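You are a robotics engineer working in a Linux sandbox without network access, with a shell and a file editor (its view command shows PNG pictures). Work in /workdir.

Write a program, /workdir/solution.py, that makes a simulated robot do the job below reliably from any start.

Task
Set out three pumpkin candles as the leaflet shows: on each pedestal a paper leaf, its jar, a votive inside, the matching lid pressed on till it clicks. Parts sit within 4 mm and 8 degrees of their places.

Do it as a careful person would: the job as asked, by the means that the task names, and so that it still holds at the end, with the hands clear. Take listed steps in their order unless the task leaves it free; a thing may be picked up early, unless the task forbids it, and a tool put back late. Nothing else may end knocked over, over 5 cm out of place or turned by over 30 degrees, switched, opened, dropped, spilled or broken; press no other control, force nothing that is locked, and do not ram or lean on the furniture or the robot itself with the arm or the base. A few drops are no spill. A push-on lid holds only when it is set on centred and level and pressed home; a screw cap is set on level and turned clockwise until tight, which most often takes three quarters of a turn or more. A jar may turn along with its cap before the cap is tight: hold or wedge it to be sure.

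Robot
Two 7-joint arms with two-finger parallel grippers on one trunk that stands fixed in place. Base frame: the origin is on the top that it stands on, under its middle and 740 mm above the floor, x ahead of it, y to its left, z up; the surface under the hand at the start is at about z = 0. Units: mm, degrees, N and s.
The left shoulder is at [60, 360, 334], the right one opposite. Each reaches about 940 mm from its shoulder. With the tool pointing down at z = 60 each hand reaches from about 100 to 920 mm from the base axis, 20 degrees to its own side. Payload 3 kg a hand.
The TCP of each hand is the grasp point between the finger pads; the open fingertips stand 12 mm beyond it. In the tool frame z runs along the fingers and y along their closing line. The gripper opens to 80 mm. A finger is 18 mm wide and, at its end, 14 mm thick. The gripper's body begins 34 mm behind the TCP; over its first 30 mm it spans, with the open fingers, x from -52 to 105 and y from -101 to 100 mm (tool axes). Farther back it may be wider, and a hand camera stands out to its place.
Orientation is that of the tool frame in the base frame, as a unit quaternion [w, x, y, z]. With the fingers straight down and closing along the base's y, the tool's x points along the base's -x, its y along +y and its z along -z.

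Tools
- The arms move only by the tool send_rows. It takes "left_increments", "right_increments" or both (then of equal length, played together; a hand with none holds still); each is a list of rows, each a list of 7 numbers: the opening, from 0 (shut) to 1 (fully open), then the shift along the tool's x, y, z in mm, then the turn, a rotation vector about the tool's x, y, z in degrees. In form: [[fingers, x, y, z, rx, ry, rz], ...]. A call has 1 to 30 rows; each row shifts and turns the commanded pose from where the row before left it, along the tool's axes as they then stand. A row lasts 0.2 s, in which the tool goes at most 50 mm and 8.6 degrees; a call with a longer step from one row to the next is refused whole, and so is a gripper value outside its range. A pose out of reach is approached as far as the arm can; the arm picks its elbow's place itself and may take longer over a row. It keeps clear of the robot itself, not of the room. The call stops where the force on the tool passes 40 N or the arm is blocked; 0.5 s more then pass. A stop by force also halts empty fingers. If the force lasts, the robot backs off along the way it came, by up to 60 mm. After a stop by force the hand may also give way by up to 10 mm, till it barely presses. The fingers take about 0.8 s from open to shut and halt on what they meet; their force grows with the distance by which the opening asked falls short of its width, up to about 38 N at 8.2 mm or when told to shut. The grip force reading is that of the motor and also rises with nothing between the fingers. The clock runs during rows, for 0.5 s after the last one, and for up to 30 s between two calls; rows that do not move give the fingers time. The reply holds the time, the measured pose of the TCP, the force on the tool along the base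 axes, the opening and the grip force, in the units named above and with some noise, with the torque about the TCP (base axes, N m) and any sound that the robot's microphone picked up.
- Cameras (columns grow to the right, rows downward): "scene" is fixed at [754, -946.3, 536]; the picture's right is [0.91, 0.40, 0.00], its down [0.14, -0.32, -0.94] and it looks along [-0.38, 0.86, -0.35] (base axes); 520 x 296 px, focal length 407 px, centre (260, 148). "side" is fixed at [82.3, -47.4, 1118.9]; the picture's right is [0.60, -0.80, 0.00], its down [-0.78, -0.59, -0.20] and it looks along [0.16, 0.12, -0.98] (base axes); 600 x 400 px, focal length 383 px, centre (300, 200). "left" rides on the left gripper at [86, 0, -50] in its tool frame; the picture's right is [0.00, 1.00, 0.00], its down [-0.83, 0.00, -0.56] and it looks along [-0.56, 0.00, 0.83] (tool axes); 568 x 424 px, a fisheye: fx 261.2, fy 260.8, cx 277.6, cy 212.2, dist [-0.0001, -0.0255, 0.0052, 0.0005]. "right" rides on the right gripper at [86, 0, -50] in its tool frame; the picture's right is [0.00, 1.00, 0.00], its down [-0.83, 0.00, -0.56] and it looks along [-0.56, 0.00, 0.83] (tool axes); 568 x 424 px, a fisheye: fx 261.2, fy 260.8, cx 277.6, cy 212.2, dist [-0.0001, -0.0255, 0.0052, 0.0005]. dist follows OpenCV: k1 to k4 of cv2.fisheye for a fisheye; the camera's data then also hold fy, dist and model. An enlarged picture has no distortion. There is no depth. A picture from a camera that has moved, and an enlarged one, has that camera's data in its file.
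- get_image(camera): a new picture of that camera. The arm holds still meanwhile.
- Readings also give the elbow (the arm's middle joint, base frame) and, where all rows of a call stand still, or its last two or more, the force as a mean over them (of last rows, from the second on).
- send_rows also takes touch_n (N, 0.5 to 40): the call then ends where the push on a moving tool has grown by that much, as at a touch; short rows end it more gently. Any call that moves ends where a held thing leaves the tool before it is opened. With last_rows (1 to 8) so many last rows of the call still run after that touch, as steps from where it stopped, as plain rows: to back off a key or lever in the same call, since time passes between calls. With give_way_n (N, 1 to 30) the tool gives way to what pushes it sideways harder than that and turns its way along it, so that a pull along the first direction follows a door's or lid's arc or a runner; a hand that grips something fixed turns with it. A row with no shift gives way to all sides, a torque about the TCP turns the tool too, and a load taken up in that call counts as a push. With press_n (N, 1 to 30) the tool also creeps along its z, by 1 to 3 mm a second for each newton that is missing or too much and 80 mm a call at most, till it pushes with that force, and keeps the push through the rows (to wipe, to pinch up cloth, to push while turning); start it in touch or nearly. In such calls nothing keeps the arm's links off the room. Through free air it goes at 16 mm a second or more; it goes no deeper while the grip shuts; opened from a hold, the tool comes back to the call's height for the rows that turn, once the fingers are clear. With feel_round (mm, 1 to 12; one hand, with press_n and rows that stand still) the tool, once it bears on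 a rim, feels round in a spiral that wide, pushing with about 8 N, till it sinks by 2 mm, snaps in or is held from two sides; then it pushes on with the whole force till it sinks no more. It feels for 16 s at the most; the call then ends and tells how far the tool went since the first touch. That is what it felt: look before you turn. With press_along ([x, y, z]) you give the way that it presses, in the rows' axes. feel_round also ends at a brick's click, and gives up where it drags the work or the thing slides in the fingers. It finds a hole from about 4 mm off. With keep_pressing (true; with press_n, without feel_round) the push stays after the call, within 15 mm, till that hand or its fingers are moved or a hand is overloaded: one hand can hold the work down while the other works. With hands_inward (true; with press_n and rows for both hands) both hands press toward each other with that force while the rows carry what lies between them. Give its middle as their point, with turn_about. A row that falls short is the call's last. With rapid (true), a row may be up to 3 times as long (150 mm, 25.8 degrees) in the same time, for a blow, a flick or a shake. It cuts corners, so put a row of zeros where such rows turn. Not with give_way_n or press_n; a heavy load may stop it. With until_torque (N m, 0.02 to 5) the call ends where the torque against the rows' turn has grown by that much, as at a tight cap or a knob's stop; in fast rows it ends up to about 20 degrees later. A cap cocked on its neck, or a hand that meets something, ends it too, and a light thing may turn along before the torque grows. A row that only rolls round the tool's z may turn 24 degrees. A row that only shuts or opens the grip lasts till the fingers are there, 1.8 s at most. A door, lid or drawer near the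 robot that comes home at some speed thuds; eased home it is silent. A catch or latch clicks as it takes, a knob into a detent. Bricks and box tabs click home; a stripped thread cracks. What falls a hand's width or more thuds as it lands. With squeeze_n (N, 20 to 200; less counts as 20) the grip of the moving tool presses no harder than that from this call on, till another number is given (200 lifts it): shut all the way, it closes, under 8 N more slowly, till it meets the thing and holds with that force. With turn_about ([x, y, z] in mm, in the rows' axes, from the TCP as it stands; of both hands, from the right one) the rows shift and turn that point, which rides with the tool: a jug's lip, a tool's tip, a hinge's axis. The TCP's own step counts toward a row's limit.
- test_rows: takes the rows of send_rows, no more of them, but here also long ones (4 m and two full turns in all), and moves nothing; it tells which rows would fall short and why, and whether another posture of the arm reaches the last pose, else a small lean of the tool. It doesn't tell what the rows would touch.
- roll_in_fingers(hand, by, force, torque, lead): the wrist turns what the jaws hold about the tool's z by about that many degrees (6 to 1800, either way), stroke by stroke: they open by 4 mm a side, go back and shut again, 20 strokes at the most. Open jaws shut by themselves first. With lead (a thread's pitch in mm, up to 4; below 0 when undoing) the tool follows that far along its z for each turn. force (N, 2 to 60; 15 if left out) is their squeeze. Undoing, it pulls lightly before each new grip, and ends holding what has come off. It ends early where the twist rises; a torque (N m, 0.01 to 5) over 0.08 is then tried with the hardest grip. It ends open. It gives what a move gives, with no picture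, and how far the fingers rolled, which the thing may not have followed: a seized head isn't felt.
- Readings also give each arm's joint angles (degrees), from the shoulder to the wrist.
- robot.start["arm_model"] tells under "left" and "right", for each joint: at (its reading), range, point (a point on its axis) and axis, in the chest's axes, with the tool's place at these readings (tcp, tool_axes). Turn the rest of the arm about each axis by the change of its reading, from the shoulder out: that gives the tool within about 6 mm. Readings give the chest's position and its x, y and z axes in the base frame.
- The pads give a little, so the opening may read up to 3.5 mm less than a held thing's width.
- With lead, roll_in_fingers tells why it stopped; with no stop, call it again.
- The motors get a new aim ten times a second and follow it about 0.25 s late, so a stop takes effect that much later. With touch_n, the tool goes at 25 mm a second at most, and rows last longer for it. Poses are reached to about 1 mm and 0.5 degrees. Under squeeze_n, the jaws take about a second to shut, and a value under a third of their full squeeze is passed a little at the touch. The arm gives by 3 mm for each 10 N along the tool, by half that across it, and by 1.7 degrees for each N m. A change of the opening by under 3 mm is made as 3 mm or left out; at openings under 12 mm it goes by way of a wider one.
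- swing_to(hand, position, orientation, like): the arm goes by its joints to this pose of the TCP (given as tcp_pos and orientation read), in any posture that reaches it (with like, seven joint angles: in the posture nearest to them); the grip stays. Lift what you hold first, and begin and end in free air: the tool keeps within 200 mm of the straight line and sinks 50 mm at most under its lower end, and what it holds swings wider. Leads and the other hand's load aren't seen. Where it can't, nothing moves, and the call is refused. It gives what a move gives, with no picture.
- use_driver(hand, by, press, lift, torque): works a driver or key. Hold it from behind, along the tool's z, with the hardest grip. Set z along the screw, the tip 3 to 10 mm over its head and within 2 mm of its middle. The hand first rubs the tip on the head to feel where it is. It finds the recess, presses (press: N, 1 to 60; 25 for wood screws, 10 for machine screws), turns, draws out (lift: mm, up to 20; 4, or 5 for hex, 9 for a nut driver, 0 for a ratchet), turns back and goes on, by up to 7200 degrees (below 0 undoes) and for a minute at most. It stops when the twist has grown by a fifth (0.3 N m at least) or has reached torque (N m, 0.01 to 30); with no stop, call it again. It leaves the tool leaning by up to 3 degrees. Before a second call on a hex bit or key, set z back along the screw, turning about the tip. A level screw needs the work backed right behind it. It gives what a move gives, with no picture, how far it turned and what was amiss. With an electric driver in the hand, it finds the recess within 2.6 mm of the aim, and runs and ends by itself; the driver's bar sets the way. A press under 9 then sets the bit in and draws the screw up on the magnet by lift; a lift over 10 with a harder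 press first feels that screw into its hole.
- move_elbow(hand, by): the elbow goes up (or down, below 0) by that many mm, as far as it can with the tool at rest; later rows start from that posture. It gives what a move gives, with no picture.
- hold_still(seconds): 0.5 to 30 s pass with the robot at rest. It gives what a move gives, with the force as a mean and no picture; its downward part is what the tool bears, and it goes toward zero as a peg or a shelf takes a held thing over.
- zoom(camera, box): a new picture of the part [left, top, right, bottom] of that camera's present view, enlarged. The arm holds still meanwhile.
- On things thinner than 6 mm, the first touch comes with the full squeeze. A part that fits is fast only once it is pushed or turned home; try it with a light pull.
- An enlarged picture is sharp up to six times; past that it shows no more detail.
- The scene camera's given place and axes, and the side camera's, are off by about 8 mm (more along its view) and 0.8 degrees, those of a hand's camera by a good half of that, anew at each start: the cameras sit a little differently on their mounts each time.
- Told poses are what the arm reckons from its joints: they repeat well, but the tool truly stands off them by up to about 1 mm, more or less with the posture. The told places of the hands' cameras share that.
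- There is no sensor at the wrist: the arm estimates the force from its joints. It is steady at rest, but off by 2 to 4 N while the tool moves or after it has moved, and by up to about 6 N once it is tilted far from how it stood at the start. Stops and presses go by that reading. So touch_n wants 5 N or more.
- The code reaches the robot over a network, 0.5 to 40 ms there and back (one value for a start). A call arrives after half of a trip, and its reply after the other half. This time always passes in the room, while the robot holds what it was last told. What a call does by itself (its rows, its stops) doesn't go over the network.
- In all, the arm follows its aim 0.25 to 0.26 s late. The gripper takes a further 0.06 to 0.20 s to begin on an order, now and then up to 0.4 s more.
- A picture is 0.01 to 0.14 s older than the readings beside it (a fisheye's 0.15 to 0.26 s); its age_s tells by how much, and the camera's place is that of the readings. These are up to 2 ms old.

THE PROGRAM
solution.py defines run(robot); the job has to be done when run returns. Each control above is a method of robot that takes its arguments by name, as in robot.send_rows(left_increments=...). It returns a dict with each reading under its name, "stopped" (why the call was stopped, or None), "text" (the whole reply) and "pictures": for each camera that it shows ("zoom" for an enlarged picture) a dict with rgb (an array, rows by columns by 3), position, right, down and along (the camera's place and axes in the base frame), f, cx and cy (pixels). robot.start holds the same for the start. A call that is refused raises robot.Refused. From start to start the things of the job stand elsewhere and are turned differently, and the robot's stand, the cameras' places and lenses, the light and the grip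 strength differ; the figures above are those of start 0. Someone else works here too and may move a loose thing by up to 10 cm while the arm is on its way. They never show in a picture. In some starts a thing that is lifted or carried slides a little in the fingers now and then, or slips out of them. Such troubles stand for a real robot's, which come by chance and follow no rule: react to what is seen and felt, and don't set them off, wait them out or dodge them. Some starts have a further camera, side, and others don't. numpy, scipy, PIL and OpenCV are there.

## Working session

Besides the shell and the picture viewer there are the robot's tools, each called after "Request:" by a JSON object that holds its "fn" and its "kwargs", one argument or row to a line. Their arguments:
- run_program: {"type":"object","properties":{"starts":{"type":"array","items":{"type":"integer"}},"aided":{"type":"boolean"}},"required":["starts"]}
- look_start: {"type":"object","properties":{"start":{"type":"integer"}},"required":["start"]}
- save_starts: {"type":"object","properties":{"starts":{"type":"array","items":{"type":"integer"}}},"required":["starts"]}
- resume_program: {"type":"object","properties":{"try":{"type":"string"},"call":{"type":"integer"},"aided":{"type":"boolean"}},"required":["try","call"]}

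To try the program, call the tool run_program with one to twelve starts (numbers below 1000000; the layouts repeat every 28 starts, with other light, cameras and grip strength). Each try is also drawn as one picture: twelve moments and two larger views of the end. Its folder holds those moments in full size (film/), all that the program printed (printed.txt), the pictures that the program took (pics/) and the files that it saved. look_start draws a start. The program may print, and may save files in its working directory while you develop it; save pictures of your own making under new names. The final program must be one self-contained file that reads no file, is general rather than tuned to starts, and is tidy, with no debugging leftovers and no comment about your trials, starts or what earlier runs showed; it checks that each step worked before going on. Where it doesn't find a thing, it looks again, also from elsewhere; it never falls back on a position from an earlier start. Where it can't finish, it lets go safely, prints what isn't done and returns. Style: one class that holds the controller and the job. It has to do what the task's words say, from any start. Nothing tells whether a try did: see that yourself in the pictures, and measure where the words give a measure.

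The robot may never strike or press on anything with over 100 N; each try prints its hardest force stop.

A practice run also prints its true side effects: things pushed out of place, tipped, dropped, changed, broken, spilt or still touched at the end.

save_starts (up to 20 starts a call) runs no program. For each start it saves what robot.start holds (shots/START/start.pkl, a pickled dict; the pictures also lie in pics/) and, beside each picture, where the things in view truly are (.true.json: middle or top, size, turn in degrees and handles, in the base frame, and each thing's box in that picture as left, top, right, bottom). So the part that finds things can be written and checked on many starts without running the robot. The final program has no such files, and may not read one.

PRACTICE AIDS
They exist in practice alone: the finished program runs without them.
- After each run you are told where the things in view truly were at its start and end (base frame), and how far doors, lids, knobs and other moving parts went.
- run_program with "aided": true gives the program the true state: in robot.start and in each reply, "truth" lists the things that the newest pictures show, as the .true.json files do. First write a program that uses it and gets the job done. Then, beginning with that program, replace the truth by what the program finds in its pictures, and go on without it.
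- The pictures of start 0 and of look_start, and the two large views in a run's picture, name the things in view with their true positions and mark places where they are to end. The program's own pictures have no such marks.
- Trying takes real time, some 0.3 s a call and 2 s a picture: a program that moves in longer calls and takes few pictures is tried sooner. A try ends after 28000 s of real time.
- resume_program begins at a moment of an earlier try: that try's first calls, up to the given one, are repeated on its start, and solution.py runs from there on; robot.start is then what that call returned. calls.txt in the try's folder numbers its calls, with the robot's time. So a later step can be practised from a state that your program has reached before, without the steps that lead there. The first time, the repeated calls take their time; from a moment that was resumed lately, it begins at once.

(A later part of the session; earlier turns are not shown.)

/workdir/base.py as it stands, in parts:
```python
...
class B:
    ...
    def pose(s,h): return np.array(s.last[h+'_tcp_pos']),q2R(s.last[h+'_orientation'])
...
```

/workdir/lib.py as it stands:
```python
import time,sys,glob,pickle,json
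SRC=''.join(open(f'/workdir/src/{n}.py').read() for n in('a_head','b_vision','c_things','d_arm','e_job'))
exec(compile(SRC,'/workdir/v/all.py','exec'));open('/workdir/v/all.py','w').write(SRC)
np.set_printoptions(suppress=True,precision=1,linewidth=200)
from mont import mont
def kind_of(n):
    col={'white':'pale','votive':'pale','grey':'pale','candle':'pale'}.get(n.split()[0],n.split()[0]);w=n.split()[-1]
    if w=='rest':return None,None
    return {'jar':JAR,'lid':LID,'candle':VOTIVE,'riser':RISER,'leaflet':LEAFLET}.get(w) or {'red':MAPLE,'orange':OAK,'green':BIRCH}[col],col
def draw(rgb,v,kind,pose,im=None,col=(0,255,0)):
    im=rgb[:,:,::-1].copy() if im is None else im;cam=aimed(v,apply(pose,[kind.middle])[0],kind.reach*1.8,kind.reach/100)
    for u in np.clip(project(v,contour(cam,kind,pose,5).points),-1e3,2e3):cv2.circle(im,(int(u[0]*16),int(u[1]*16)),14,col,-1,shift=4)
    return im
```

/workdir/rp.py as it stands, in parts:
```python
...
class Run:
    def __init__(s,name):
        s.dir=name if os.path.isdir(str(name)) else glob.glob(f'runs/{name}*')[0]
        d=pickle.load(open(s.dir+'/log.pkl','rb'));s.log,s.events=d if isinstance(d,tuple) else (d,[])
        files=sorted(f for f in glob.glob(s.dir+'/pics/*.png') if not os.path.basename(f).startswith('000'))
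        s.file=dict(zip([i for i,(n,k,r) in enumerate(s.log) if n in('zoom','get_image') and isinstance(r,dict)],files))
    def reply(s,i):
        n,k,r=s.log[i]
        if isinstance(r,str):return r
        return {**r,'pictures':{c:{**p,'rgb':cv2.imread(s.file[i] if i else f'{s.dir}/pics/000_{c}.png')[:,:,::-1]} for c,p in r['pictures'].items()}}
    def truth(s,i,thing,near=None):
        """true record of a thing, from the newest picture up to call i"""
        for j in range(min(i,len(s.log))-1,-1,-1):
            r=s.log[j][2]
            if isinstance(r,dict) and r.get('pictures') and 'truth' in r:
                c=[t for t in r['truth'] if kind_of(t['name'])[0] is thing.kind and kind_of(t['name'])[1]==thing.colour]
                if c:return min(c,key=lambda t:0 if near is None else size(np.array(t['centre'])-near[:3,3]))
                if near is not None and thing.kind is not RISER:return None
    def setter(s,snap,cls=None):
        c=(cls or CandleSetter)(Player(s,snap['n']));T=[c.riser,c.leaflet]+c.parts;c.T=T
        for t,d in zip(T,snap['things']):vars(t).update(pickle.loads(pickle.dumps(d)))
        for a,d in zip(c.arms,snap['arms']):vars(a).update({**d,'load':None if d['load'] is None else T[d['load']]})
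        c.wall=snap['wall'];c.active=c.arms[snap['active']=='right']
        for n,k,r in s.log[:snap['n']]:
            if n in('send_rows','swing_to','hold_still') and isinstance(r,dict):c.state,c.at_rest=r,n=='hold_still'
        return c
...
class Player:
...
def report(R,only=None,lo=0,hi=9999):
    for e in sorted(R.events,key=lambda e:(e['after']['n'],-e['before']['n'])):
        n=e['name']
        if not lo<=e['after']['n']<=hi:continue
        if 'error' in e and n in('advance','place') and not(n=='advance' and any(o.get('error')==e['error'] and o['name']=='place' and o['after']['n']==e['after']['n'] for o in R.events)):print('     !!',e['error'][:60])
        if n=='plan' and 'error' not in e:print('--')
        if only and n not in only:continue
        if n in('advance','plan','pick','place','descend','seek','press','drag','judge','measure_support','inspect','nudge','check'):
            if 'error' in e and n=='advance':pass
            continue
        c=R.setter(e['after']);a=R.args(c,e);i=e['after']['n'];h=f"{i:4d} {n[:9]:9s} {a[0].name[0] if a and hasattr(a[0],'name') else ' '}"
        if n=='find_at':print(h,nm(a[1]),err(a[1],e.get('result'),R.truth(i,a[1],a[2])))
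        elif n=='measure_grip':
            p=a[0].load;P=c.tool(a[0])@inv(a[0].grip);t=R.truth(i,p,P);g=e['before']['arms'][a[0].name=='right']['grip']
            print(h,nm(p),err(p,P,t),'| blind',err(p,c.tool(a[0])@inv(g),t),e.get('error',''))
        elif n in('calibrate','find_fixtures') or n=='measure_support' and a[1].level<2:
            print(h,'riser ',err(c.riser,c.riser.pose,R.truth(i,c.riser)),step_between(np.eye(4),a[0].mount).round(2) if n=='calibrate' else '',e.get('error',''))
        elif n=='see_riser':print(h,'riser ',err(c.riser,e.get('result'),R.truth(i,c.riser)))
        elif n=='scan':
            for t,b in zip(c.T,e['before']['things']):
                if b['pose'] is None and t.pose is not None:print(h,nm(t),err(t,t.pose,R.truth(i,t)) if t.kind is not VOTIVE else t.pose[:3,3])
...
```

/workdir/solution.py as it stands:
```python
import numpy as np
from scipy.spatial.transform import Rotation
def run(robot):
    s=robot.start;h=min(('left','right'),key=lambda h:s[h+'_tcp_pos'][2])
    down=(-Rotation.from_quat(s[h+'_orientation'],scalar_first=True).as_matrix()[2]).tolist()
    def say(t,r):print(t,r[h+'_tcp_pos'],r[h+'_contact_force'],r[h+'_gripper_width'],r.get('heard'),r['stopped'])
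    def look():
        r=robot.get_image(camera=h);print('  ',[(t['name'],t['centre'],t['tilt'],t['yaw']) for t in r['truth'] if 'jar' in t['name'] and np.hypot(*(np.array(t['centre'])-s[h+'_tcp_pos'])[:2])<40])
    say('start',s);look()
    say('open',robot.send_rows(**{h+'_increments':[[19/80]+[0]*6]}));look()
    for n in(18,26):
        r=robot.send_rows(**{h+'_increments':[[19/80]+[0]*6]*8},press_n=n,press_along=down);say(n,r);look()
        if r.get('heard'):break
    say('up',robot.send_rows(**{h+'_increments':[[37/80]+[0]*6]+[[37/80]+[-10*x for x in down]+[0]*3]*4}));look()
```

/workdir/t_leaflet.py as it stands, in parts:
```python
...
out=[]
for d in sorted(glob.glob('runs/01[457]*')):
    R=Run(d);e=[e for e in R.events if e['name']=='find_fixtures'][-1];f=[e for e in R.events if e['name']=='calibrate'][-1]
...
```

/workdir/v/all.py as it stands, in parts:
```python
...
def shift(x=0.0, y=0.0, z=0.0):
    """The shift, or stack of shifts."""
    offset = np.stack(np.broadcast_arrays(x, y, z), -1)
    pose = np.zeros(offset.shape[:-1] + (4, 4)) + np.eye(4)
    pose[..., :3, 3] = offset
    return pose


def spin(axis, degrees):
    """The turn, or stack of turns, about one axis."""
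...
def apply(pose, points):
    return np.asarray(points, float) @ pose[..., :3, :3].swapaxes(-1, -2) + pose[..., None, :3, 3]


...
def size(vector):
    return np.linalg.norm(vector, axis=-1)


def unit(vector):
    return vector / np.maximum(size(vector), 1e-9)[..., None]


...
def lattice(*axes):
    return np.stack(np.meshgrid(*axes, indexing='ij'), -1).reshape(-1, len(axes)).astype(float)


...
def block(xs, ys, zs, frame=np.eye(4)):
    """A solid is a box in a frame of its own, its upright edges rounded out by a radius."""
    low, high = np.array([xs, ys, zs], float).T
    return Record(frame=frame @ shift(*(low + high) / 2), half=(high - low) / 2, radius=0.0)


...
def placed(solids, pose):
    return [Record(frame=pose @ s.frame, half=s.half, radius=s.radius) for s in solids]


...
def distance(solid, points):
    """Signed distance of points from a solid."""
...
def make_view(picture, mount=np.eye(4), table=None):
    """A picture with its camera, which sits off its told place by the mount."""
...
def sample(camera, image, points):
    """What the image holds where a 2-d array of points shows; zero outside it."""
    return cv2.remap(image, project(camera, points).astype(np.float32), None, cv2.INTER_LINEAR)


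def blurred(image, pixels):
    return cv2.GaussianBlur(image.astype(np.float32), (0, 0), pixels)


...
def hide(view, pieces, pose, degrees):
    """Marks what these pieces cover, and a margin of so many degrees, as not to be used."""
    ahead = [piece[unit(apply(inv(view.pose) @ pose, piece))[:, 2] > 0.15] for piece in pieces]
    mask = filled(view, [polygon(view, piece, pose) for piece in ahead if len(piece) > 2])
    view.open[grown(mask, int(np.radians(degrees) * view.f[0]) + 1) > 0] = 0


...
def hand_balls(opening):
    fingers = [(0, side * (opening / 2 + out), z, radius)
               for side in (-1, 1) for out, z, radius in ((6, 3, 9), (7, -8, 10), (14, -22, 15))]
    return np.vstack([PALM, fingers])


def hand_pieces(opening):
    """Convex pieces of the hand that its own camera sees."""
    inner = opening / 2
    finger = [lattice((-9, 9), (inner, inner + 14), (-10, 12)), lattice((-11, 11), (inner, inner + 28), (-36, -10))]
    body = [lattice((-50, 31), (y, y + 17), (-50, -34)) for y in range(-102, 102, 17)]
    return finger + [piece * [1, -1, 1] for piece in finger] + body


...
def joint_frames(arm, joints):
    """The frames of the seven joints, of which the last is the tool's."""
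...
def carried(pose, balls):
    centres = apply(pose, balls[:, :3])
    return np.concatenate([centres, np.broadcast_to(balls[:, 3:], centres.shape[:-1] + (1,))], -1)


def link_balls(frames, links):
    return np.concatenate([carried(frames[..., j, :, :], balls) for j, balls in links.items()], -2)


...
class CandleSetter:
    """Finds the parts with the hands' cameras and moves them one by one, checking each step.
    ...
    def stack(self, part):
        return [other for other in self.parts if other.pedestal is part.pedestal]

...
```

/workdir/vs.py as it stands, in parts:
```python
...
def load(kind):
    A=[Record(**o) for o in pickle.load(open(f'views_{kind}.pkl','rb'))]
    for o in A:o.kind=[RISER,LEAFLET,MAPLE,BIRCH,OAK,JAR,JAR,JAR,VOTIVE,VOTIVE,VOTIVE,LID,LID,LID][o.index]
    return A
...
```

View /workdir/v/show.png

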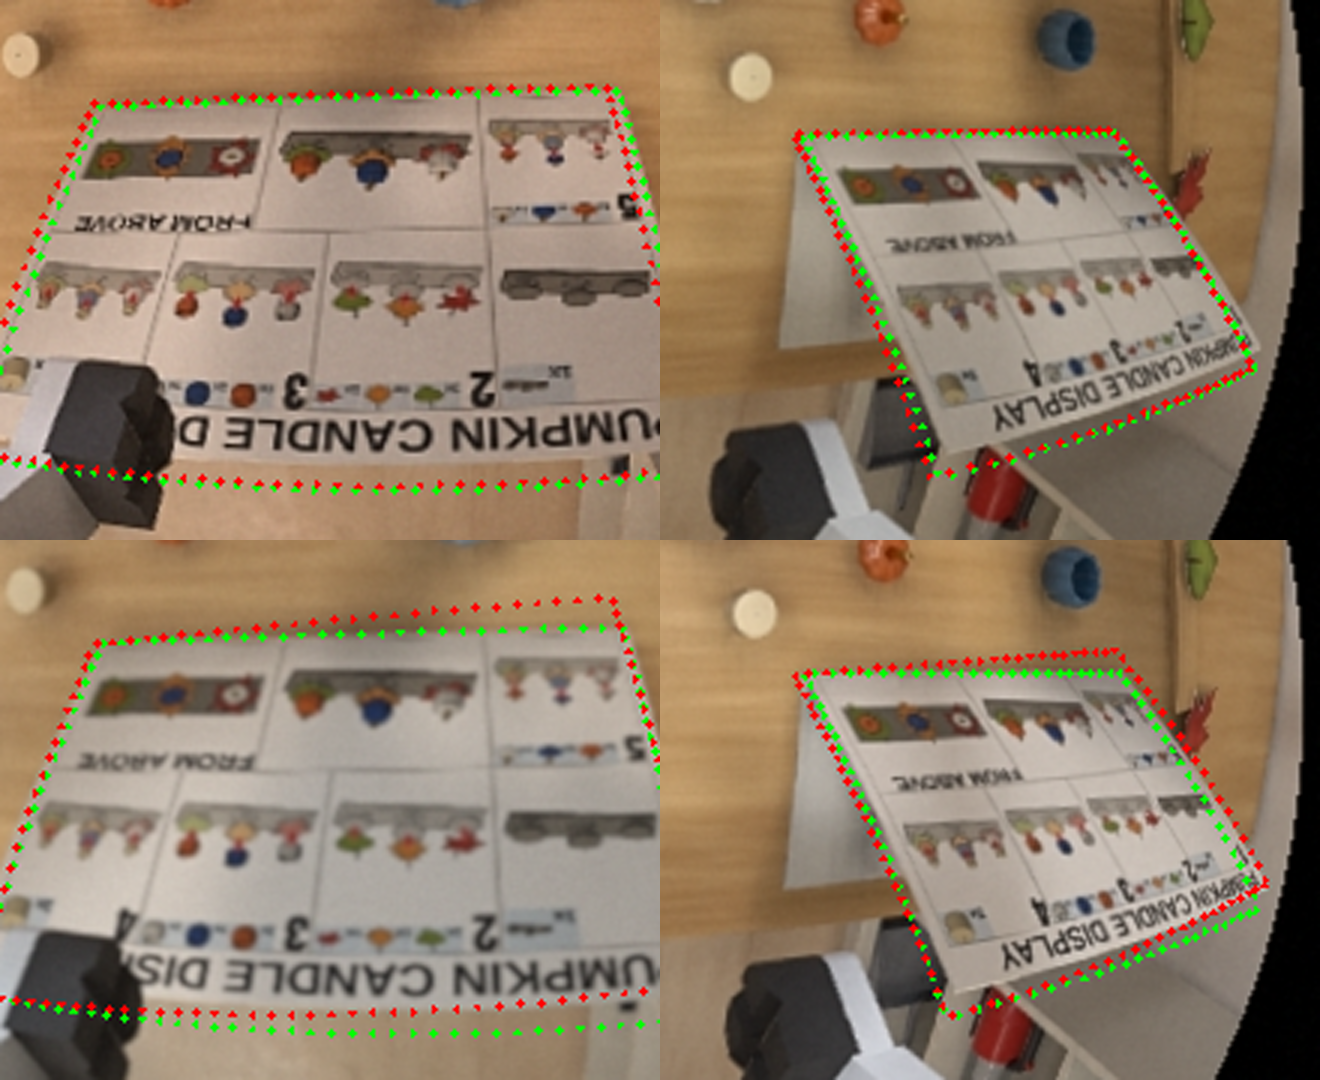

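```bash
cd /workdir; cat > t_leaflet2.py <<'EOF'
from rp import *
from t_show import save
D=[]
for d in sorted(glob.glob('runs/01[457]*')):
    R=Run(d);e=[e for e in R.events if e['name']=='find_fixtures'][-1];f=[e for e in R.events if e['name']=='calibrate'][-1]
    c=R.setter(f['after']);t=R.truth(e['after']['n'],c.leaflet);T=shift(*t['centre'][:2])@spin(Z,t['yaw'])
    for i in range(e['before']['n'],f['after']['n']):
        if i in R.file and R.log[i][0]=='get_image':
            h=R.log[i][1]['camera'];a=c.arms[h=='right'];pic=R.reply(i)['pictures'][h];v=make_view(pic,a.mount,a.table)
            hide(v,hand_pieces(80),v.told@inv(a.eye),.8);v.rgb=pic['rgb'];v.g=blurred(v.pixels,1)*CONTRAST;del v.pixels;D.append((v,T))
    if len(D)>110:break
print(len(D))
def score(y,z):
    s=0
    for v,T in D:
        P=apply(T,lattice(np.linspace(-190,190,20),[y],[z]));ray=unit(P-v.pose[:3,3]);n=unit(np.cross(ray,T[:3,0]))*size(P-v.pose[:3,3])[:,None]/261
        X=np.stack([P+1.2*n,P-1.2*n]);ok=(sample(v,v.open,X)>.99).all(0)&(np.einsum('ij,j',ray,v.pose[:3,2])>.5)
        a,b=sample(v,v.g,X);d=(a-b)[ok]
        if len(d)>5:s+=np.sqrt(size(np.median(d,0)))
    return s
ys=range(20,100,4);zs=range(245,285,4)
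S=np.array([[score(y,z) for y in ys] for z in zs]);print(list(ys));[print(z,r.round(0)) for z,r in zip(zs,S)]
print([round(score(y,1),1) for y in range(-106,-86,2)])
EOF
python t_leaflet2.py; python - <<'EOF'
import json,glob
f=glob.glob('/workdir/shots/19/pics/*scene*.true.json')+glob.glob('/workdir/shots/19/*scene*.true.json');print(f)
print([t for t in (lambda d:d if isinstance(d,list) else d.get('things',d))(json.load(open(f[0]))) if 'leafl' in str(t) or 'rest' in str(t)])
EOF
```

```text
117
[20, 24, 28, 32, 36, 40, 44, 48, 52, 56, 60, 64, 68, 72, 76, 80, 84, 88, 92, 96]
245 [ 9.  7. 10. 10.  9. 17. 16.  9.  7.  9. 14. 16. 16. 15. 16. 13.  9.  5.  4.  3.]
249 [ 8.  8. 11. 10. 15. 18. 11.  7.  8. 13. 16. 15. 15. 17. 14.  9.  5.  4.  3.  3.]
253 [ 8.  9. 11. 13. 17. 12.  7.  8. 12. 17. 15. 15. 18. 14.  9.  5.  4.  3.  3.  3.]
257 [ 9. 10. 12. 17. 13.  7.  8. 11. 17. 14. 14. 18. 15.  9.  5.  3.  3.  3.  3.  3.]
261 [10. 13. 16. 15.  8.  7. 10. 17. 14. 13. 19. 16.  9.  5.  3.  3.  4.  3.  3.  3.]
265 [13. 14. 15. 10.  7.  9. 15. 16. 12. 19. 17. 10.  4.  3.  3.  4.  3.  3.  3.  2.]
269 [15. 14. 11.  7.  8. 15. 17. 12. 18. 17. 11.  5.  3.  3.  3.  3.  3.  3.  2.  2.]
273 [12. 11.  7.  8. 14. 16. 13. 17. 17. 11.  5.  3.  3.  3.  3.  3.  3.  2.  2.  2.]
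277 [11.  9.  9. 13. 15. 14. 15. 17. 12.  5.  3.  3.  3.  3.  3.  3.  2.  2.  2.  2.]
281 [10.  9. 12. 15. 15. 15. 17. 13.  6.  3.  3.  3.  3.  3.  3.  2.  2.  2.  2.  2.]
[np.float32(24.5), np.float32(29.6), np.float32(36.7), np.float32(43.9), np.float32(52.2), np.float32(58.3), np.float32(61.3), np.float32(58.2), np.float32(49.0), np.float32(36.0)]
['/workdir/shots/19/pics/000_scene.true.json']
[{'name': 'candle leaflet', 'centre': [556.0, 217.0, 133.0], 'size': [420.0, 193.0, 265.0], 'yaw': -89.0, 'tilt': 0, 'foot_top_z': [0.0, 265.0], 'box': [322, 95, 387, 214]}, {'name': 'leaf rest', 'centre': [329.0, 539.0, 8.0], 'size': [50.0, 340.0, 16.0], 'yaw': -80.0, 'tilt': 0, 'foot_top_z': [0.0, 16.0], 'box': [270, 134, 348, 144]}]
```

View /workdir/runs/015_start47/film.png

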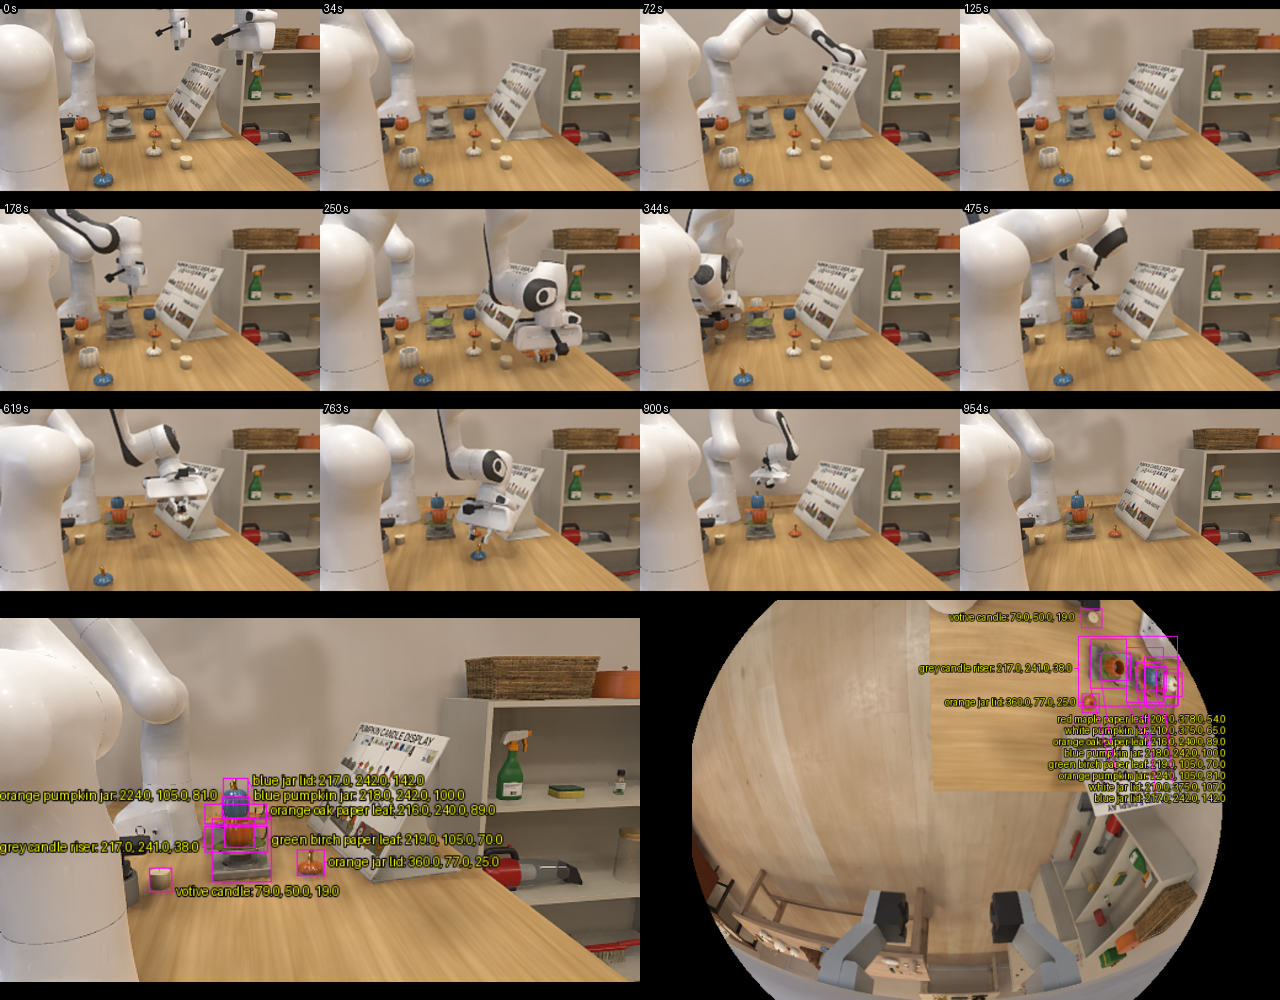

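```bash
cd /workdir; python - <<'EOF'
from rp import *
SH=shift(y=-95)@spin(X,-30)
for d,a,b in(('015_start47',54,66),('017_start47',69,82),('017_start131',62,74),('013_start75',60,77),('014_start103',78,91)):
    R=Run(d);print(d)
    c=CandleSetter(Player(R,1));T=shift(556,217)@spin(Z,-89)
    S=placed([block((-210,210),(0,2),(0,306),SH),block((-210,210),(-96,96),(0,3))],T);prev={}
    for i in range(a,b):
        n,k,r=R.log[i]
        if n not in('send_rows','swing_to') or isinstance(r,str):continue
        h=k.get('hand') or ('left' if 'left_increments' in k else 'right');arm=c.arms[h=='right'];q=np.array(r[h+'_joint angles']);q0=prev.get(h,q);prev[h]=q
        F=joint_frames(arm,np.linspace(q0,q,30));o=[]
        for B in(carried(F[:,-1],hand_balls(r[h+'_gripper_width'])),link_balls(F,FOREARM)):
            g=distance(S[0],B[...,:3])-B[...,3];s,j=np.unravel_index(g.argmin(),g.shape);o.append((round(float(g.min())),int(s),int(j),apply(inv(T),B[s,j:j+1,:3])[0].round(0)))
        if min(o[0][0],o[1][0])<45:print(i,n[:5],q.round(0),o)
print(len(PALM));print(PALM[21:])
print(R.log[0][2]['arm_model']['left'].keys())
EOF
```

```text
015_start47
55 swing [-29.  52.  24.  80. -41.  99. -34.] [(33, 16, 16, array([-274.,   54.,  226.])), (47, 29, 9, array([-271.,  135.,  298.]))]
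59 send_ [-32.  50.  23.  91. -42.  91. -31.] [(45, 0, 16, array([-264.,   68.,  164.])), (33, 28, 9, array([-291.,   96.,  263.]))]
60 send_ [-32.  52.  22.  90. -43.  90. -31.] [(50, 0, 16, array([-282.,   27.,  126.])), (33, 0, 9, array([-292.,   94.,  261.]))]
61 send_ [-32.  53.  22.  89. -43.  89. -30.] [(57, 0, 16, array([-282.,   27.,  101.])), (38, 0, 9, array([-293.,   95.,  238.]))]
62 send_ [-32.  53.  22.  89. -43.  89. -31.] [(59, 29, 16, array([-282.,   27.,   95.])), (40, 29, 9, array([-294.,   95.,  231.]))]
63 send_ [-29.  52.  24.  80. -41.  99. -33.] [(44, 29, 16, array([-262.,   69.,  165.])), (36, 11, 9, array([-285.,  112.,  256.]))]
64 swing [-35.  28.  17.  93. -31. 103. -39.] [(43, 3, 16, array([-271.,   65.,  182.])), (47, 0, 9, array([-269.,  136.,  299.]))]
017_start47
75 send_ [-34.  50.  26.  91. -44.  92. -31.] [(46, 0, 16, array([-263.,   68.,  163.])), (34, 26, 9, array([-291.,   99.,  265.]))]
76 send_ [-34.  53.  25.  90. -45.  91. -30.] [(50, 0, 16, array([-282.,   27.,  125.])), (34, 0, 9, array([-294.,   94.,  261.]))]
77 send_ [-34.  54.  24.  89. -45.  90. -30.] [(56, 0, 16, array([-282.,   27.,  103.])), (39, 0, 9, array([-294.,   95.,  239.]))]
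78 send_ [-34.  54.  24.  89. -45.  90. -30.] [(59, 0, 16, array([-283.,   28.,   96.])), (41, 0, 9, array([-295.,   95.,  232.]))]
79 send_ [-29.  52.  25.  81. -42.  99. -33.] [(44, 29, 16, array([-262.,   68.,  165.])), (36, 12, 9, array([-285.,  113.,  259.]))]
80 swing [-36.  39.  24.  88. -42. 100. -42.] [(44, 0, 16, array([-262.,   68.,  165.])), (46, 0, 9, array([-270.,  134.,  300.]))]
017_start131
63 swing [-44.  28.  25. 121.   6.  30. -81.] [(41, 29, 0, array([-269.,    7.,  164.])), (90, 29, 9, array([-317.,  -31.,  309.]))]
67 send_ [-41.  36.  23. 119.   4.  24. -80.] [(39, 10, 0, array([-265.,   11.,  145.])), (59, 29, 9, array([-306.,  -23.,  251.]))]
68 send_ [-40.  39.  22. 118.   3.  22. -80.] [(43, 0, 0, array([-256.,   16.,  106.])), (54, 29, 9, array([-307.,  -23.,  228.]))]
71 send_ [-45.  28.  25. 121.   6.  30. -81.] [(40, 27, 0, array([-268.,    8.,  159.])), (52, 0, 9, array([-307.,  -23.,  221.]))]
72 swing [-22.  25.  -0. 114.   6.  24. -52.] [(40, 0, 0, array([-268.,    7.,  164.])), (90, 0, 10, array([-339.,    7.,  310.]))]
013_start75
014_start103
32
[[ -36.     0.   -60.    20. ]
 [ -36.     0.   -82.    20. ]
 [  87.     0.   -52.    24. ]
 [  55.     0.   -75.    22. ]
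 [   0.     0.  -230.    48. ]
 [   0.     0.  -177.5   48. ]
 [   0.     0.  -125.    48. ]
 [  55.     0.  -120.    32. ]
 [   0.    55.  -120.    32. ]
 [ -55.     0.  -120.    32. ]
 [  -0.   -55.  -120.    32. ]]
dict_keys(['at', 'range', 'point', 'axis', 'slides', 'tcp', 'tool_axes'])
```

```bash
cd /workdir; ls; wc -l src/*; cat mk.py; cat dev_tail.py
```

```text
__pycache__
base.py
cal0.npy
cal20.npy
conv.py
dev_tail.py
ed.py
kin.py
leaves.pkl
lib.py
lids.pkl
m_birch.py
m_col.py
m_col2.py
m_collect.py
m_env.py
m_eye.py
m_goal.py
m_goal2.py
m_jar.py
m_leaf.py
m_leaf2.py
m_pad.py
m_pad2.py
m_parts.py
m_ris.py
m_riser.py
m_shape.py
m_stalk.py
m_vot.py
mk.py
mont.py
mounts.pkl
pics
pk.py
rp.py
runs
sc.py
shapes0.py
shots
solution.py
src
src_014
start0
sv.py
t_bias.py
t_cal.py
t_dbg.py
t_down.py
t_fix.py
t_grip.py
t_grip2.py
t_ik.py
t_leaflet.py
t_leaflet2.py
t_lid.py
t_lid2.py
t_lid3.py
t_lidgrip.py
t_lie.py
t_moved.py
t_near.py
t_pl.py
t_plan.py
t_post.py
t_probe.py
t_q.py
t_rec.py
t_rel.py
t_rel2.py
t_scan.py
t_shape.py
t_show.py
t_stem.py
t_top.py
t_track.py
t_vis.py
t_why.py
tp.sh
tr.py
v
views_jar.pkl
views_leaf.pkl
views_lid.pkl
views_votive.pkl
vis.py
vs.py
x_lid.py
  148 src/a_head.py
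  317 src/b_vision.py
  117 src/c_things.py
  239 src/d_arm.py
  790 src/e_job.py
 1611 total
import sys
src=''.join(open(f'/workdir/src/{n}.py').read() for n in('a_head','b_vision','c_things','d_arm','e_job'))
if sys.argv[1:]!=['final']:src+=open('/workdir/dev_tail.py').read()
open('/workdir/solution.py','w').write(src);compile(src,'solution.py','exec')


import pickle, time, traceback, copy
class Tap:
    def __init__(s, robot):
        s.robot, s.start, s.Refused = robot, robot.start, robot.Refused; s.log = []; s.keep('start', {}, robot.start)
    def keep(s, name, k, r):
        s.log.append((name, k, {**r, 'pictures': {c: {a: b for a, b in p.items() if a != 'rgb'} for c, p in r.get('pictures', {}).items()}} if isinstance(r, dict) else str(r)))
    def __getattr__(s, name):
        def call(**k):
            try: r = getattr(s.robot, name)(**k)
            except s.Refused as e: s.keep(name, k, e); raise
            s.keep(name, k, r); return r
        return call
EVENTS = []
def snap(c):
    T = [c.riser, c.leaflet] + c.parts
    ix = lambda t: next((i for i, o in enumerate(T) if o is t), None)
    return copy.deepcopy(dict(n=len(c.robot.log), cpu=time.process_time(), wall=c.wall, active=c.active.name,
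        things=[{k: v for k, v in vars(t).items() if k not in ('kind', 'pedestal', 'shunned')} for t in T],
        arms=[{**{k: v for k, v in vars(a).items() if k not in ('lens', 'load')}, 'load': ix(a.load)} for a in c.arms]))
def traced(name):
    f = getattr(CandleSetter, name)
    def g(c, *a, **k):
        T = [c.riser, c.leaflet] + c.parts
        def enc(x):
            for i, o in enumerate(T):
                if o is x: return ('T', i)
            for i, o in enumerate(c.arms):
                if o is x: return ('A', i)
            return copy.deepcopy(x) if isinstance(x, (np.ndarray, int, float, str)) else None
        e = dict(name=name, args=[enc(x) for x in a], kw={n: enc(x) for n, x in k.items()}, before=snap(c)); EVENTS.append(e)
        try: r = f(c, *a, **k); e['result'] = enc(r); return r
        except RuntimeError as x: e['error'] = str(x); raise
        finally: e['after'] = snap(c)
    setattr(CandleSetter, name, g)
for _n in ('find_at', 'measure_grip', 'measure_support', 'calibrate', 'scan', 'find_fixtures', 'advance', 'pick', 'place', 'descend', 'press', 'plan', 'see_riser', 'seek', 'drag', 'judge', 'inspect', 'nudge', 'check'):
    if hasattr(CandleSetter, _n): traced(_n)
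def run(robot):
    tap = Tap(robot)
    try:
        CandleSetter(tap).run()
        if 'truth' in robot.start:
            for cam in ('scene', 'left', 'right'): tap.get_image(camera=cam)
    except Exception: print(traceback.format_exc()[-900:])
    finally: pickle.dump((tap.log, EVENTS), open('log.pkl', 'wb'))
```

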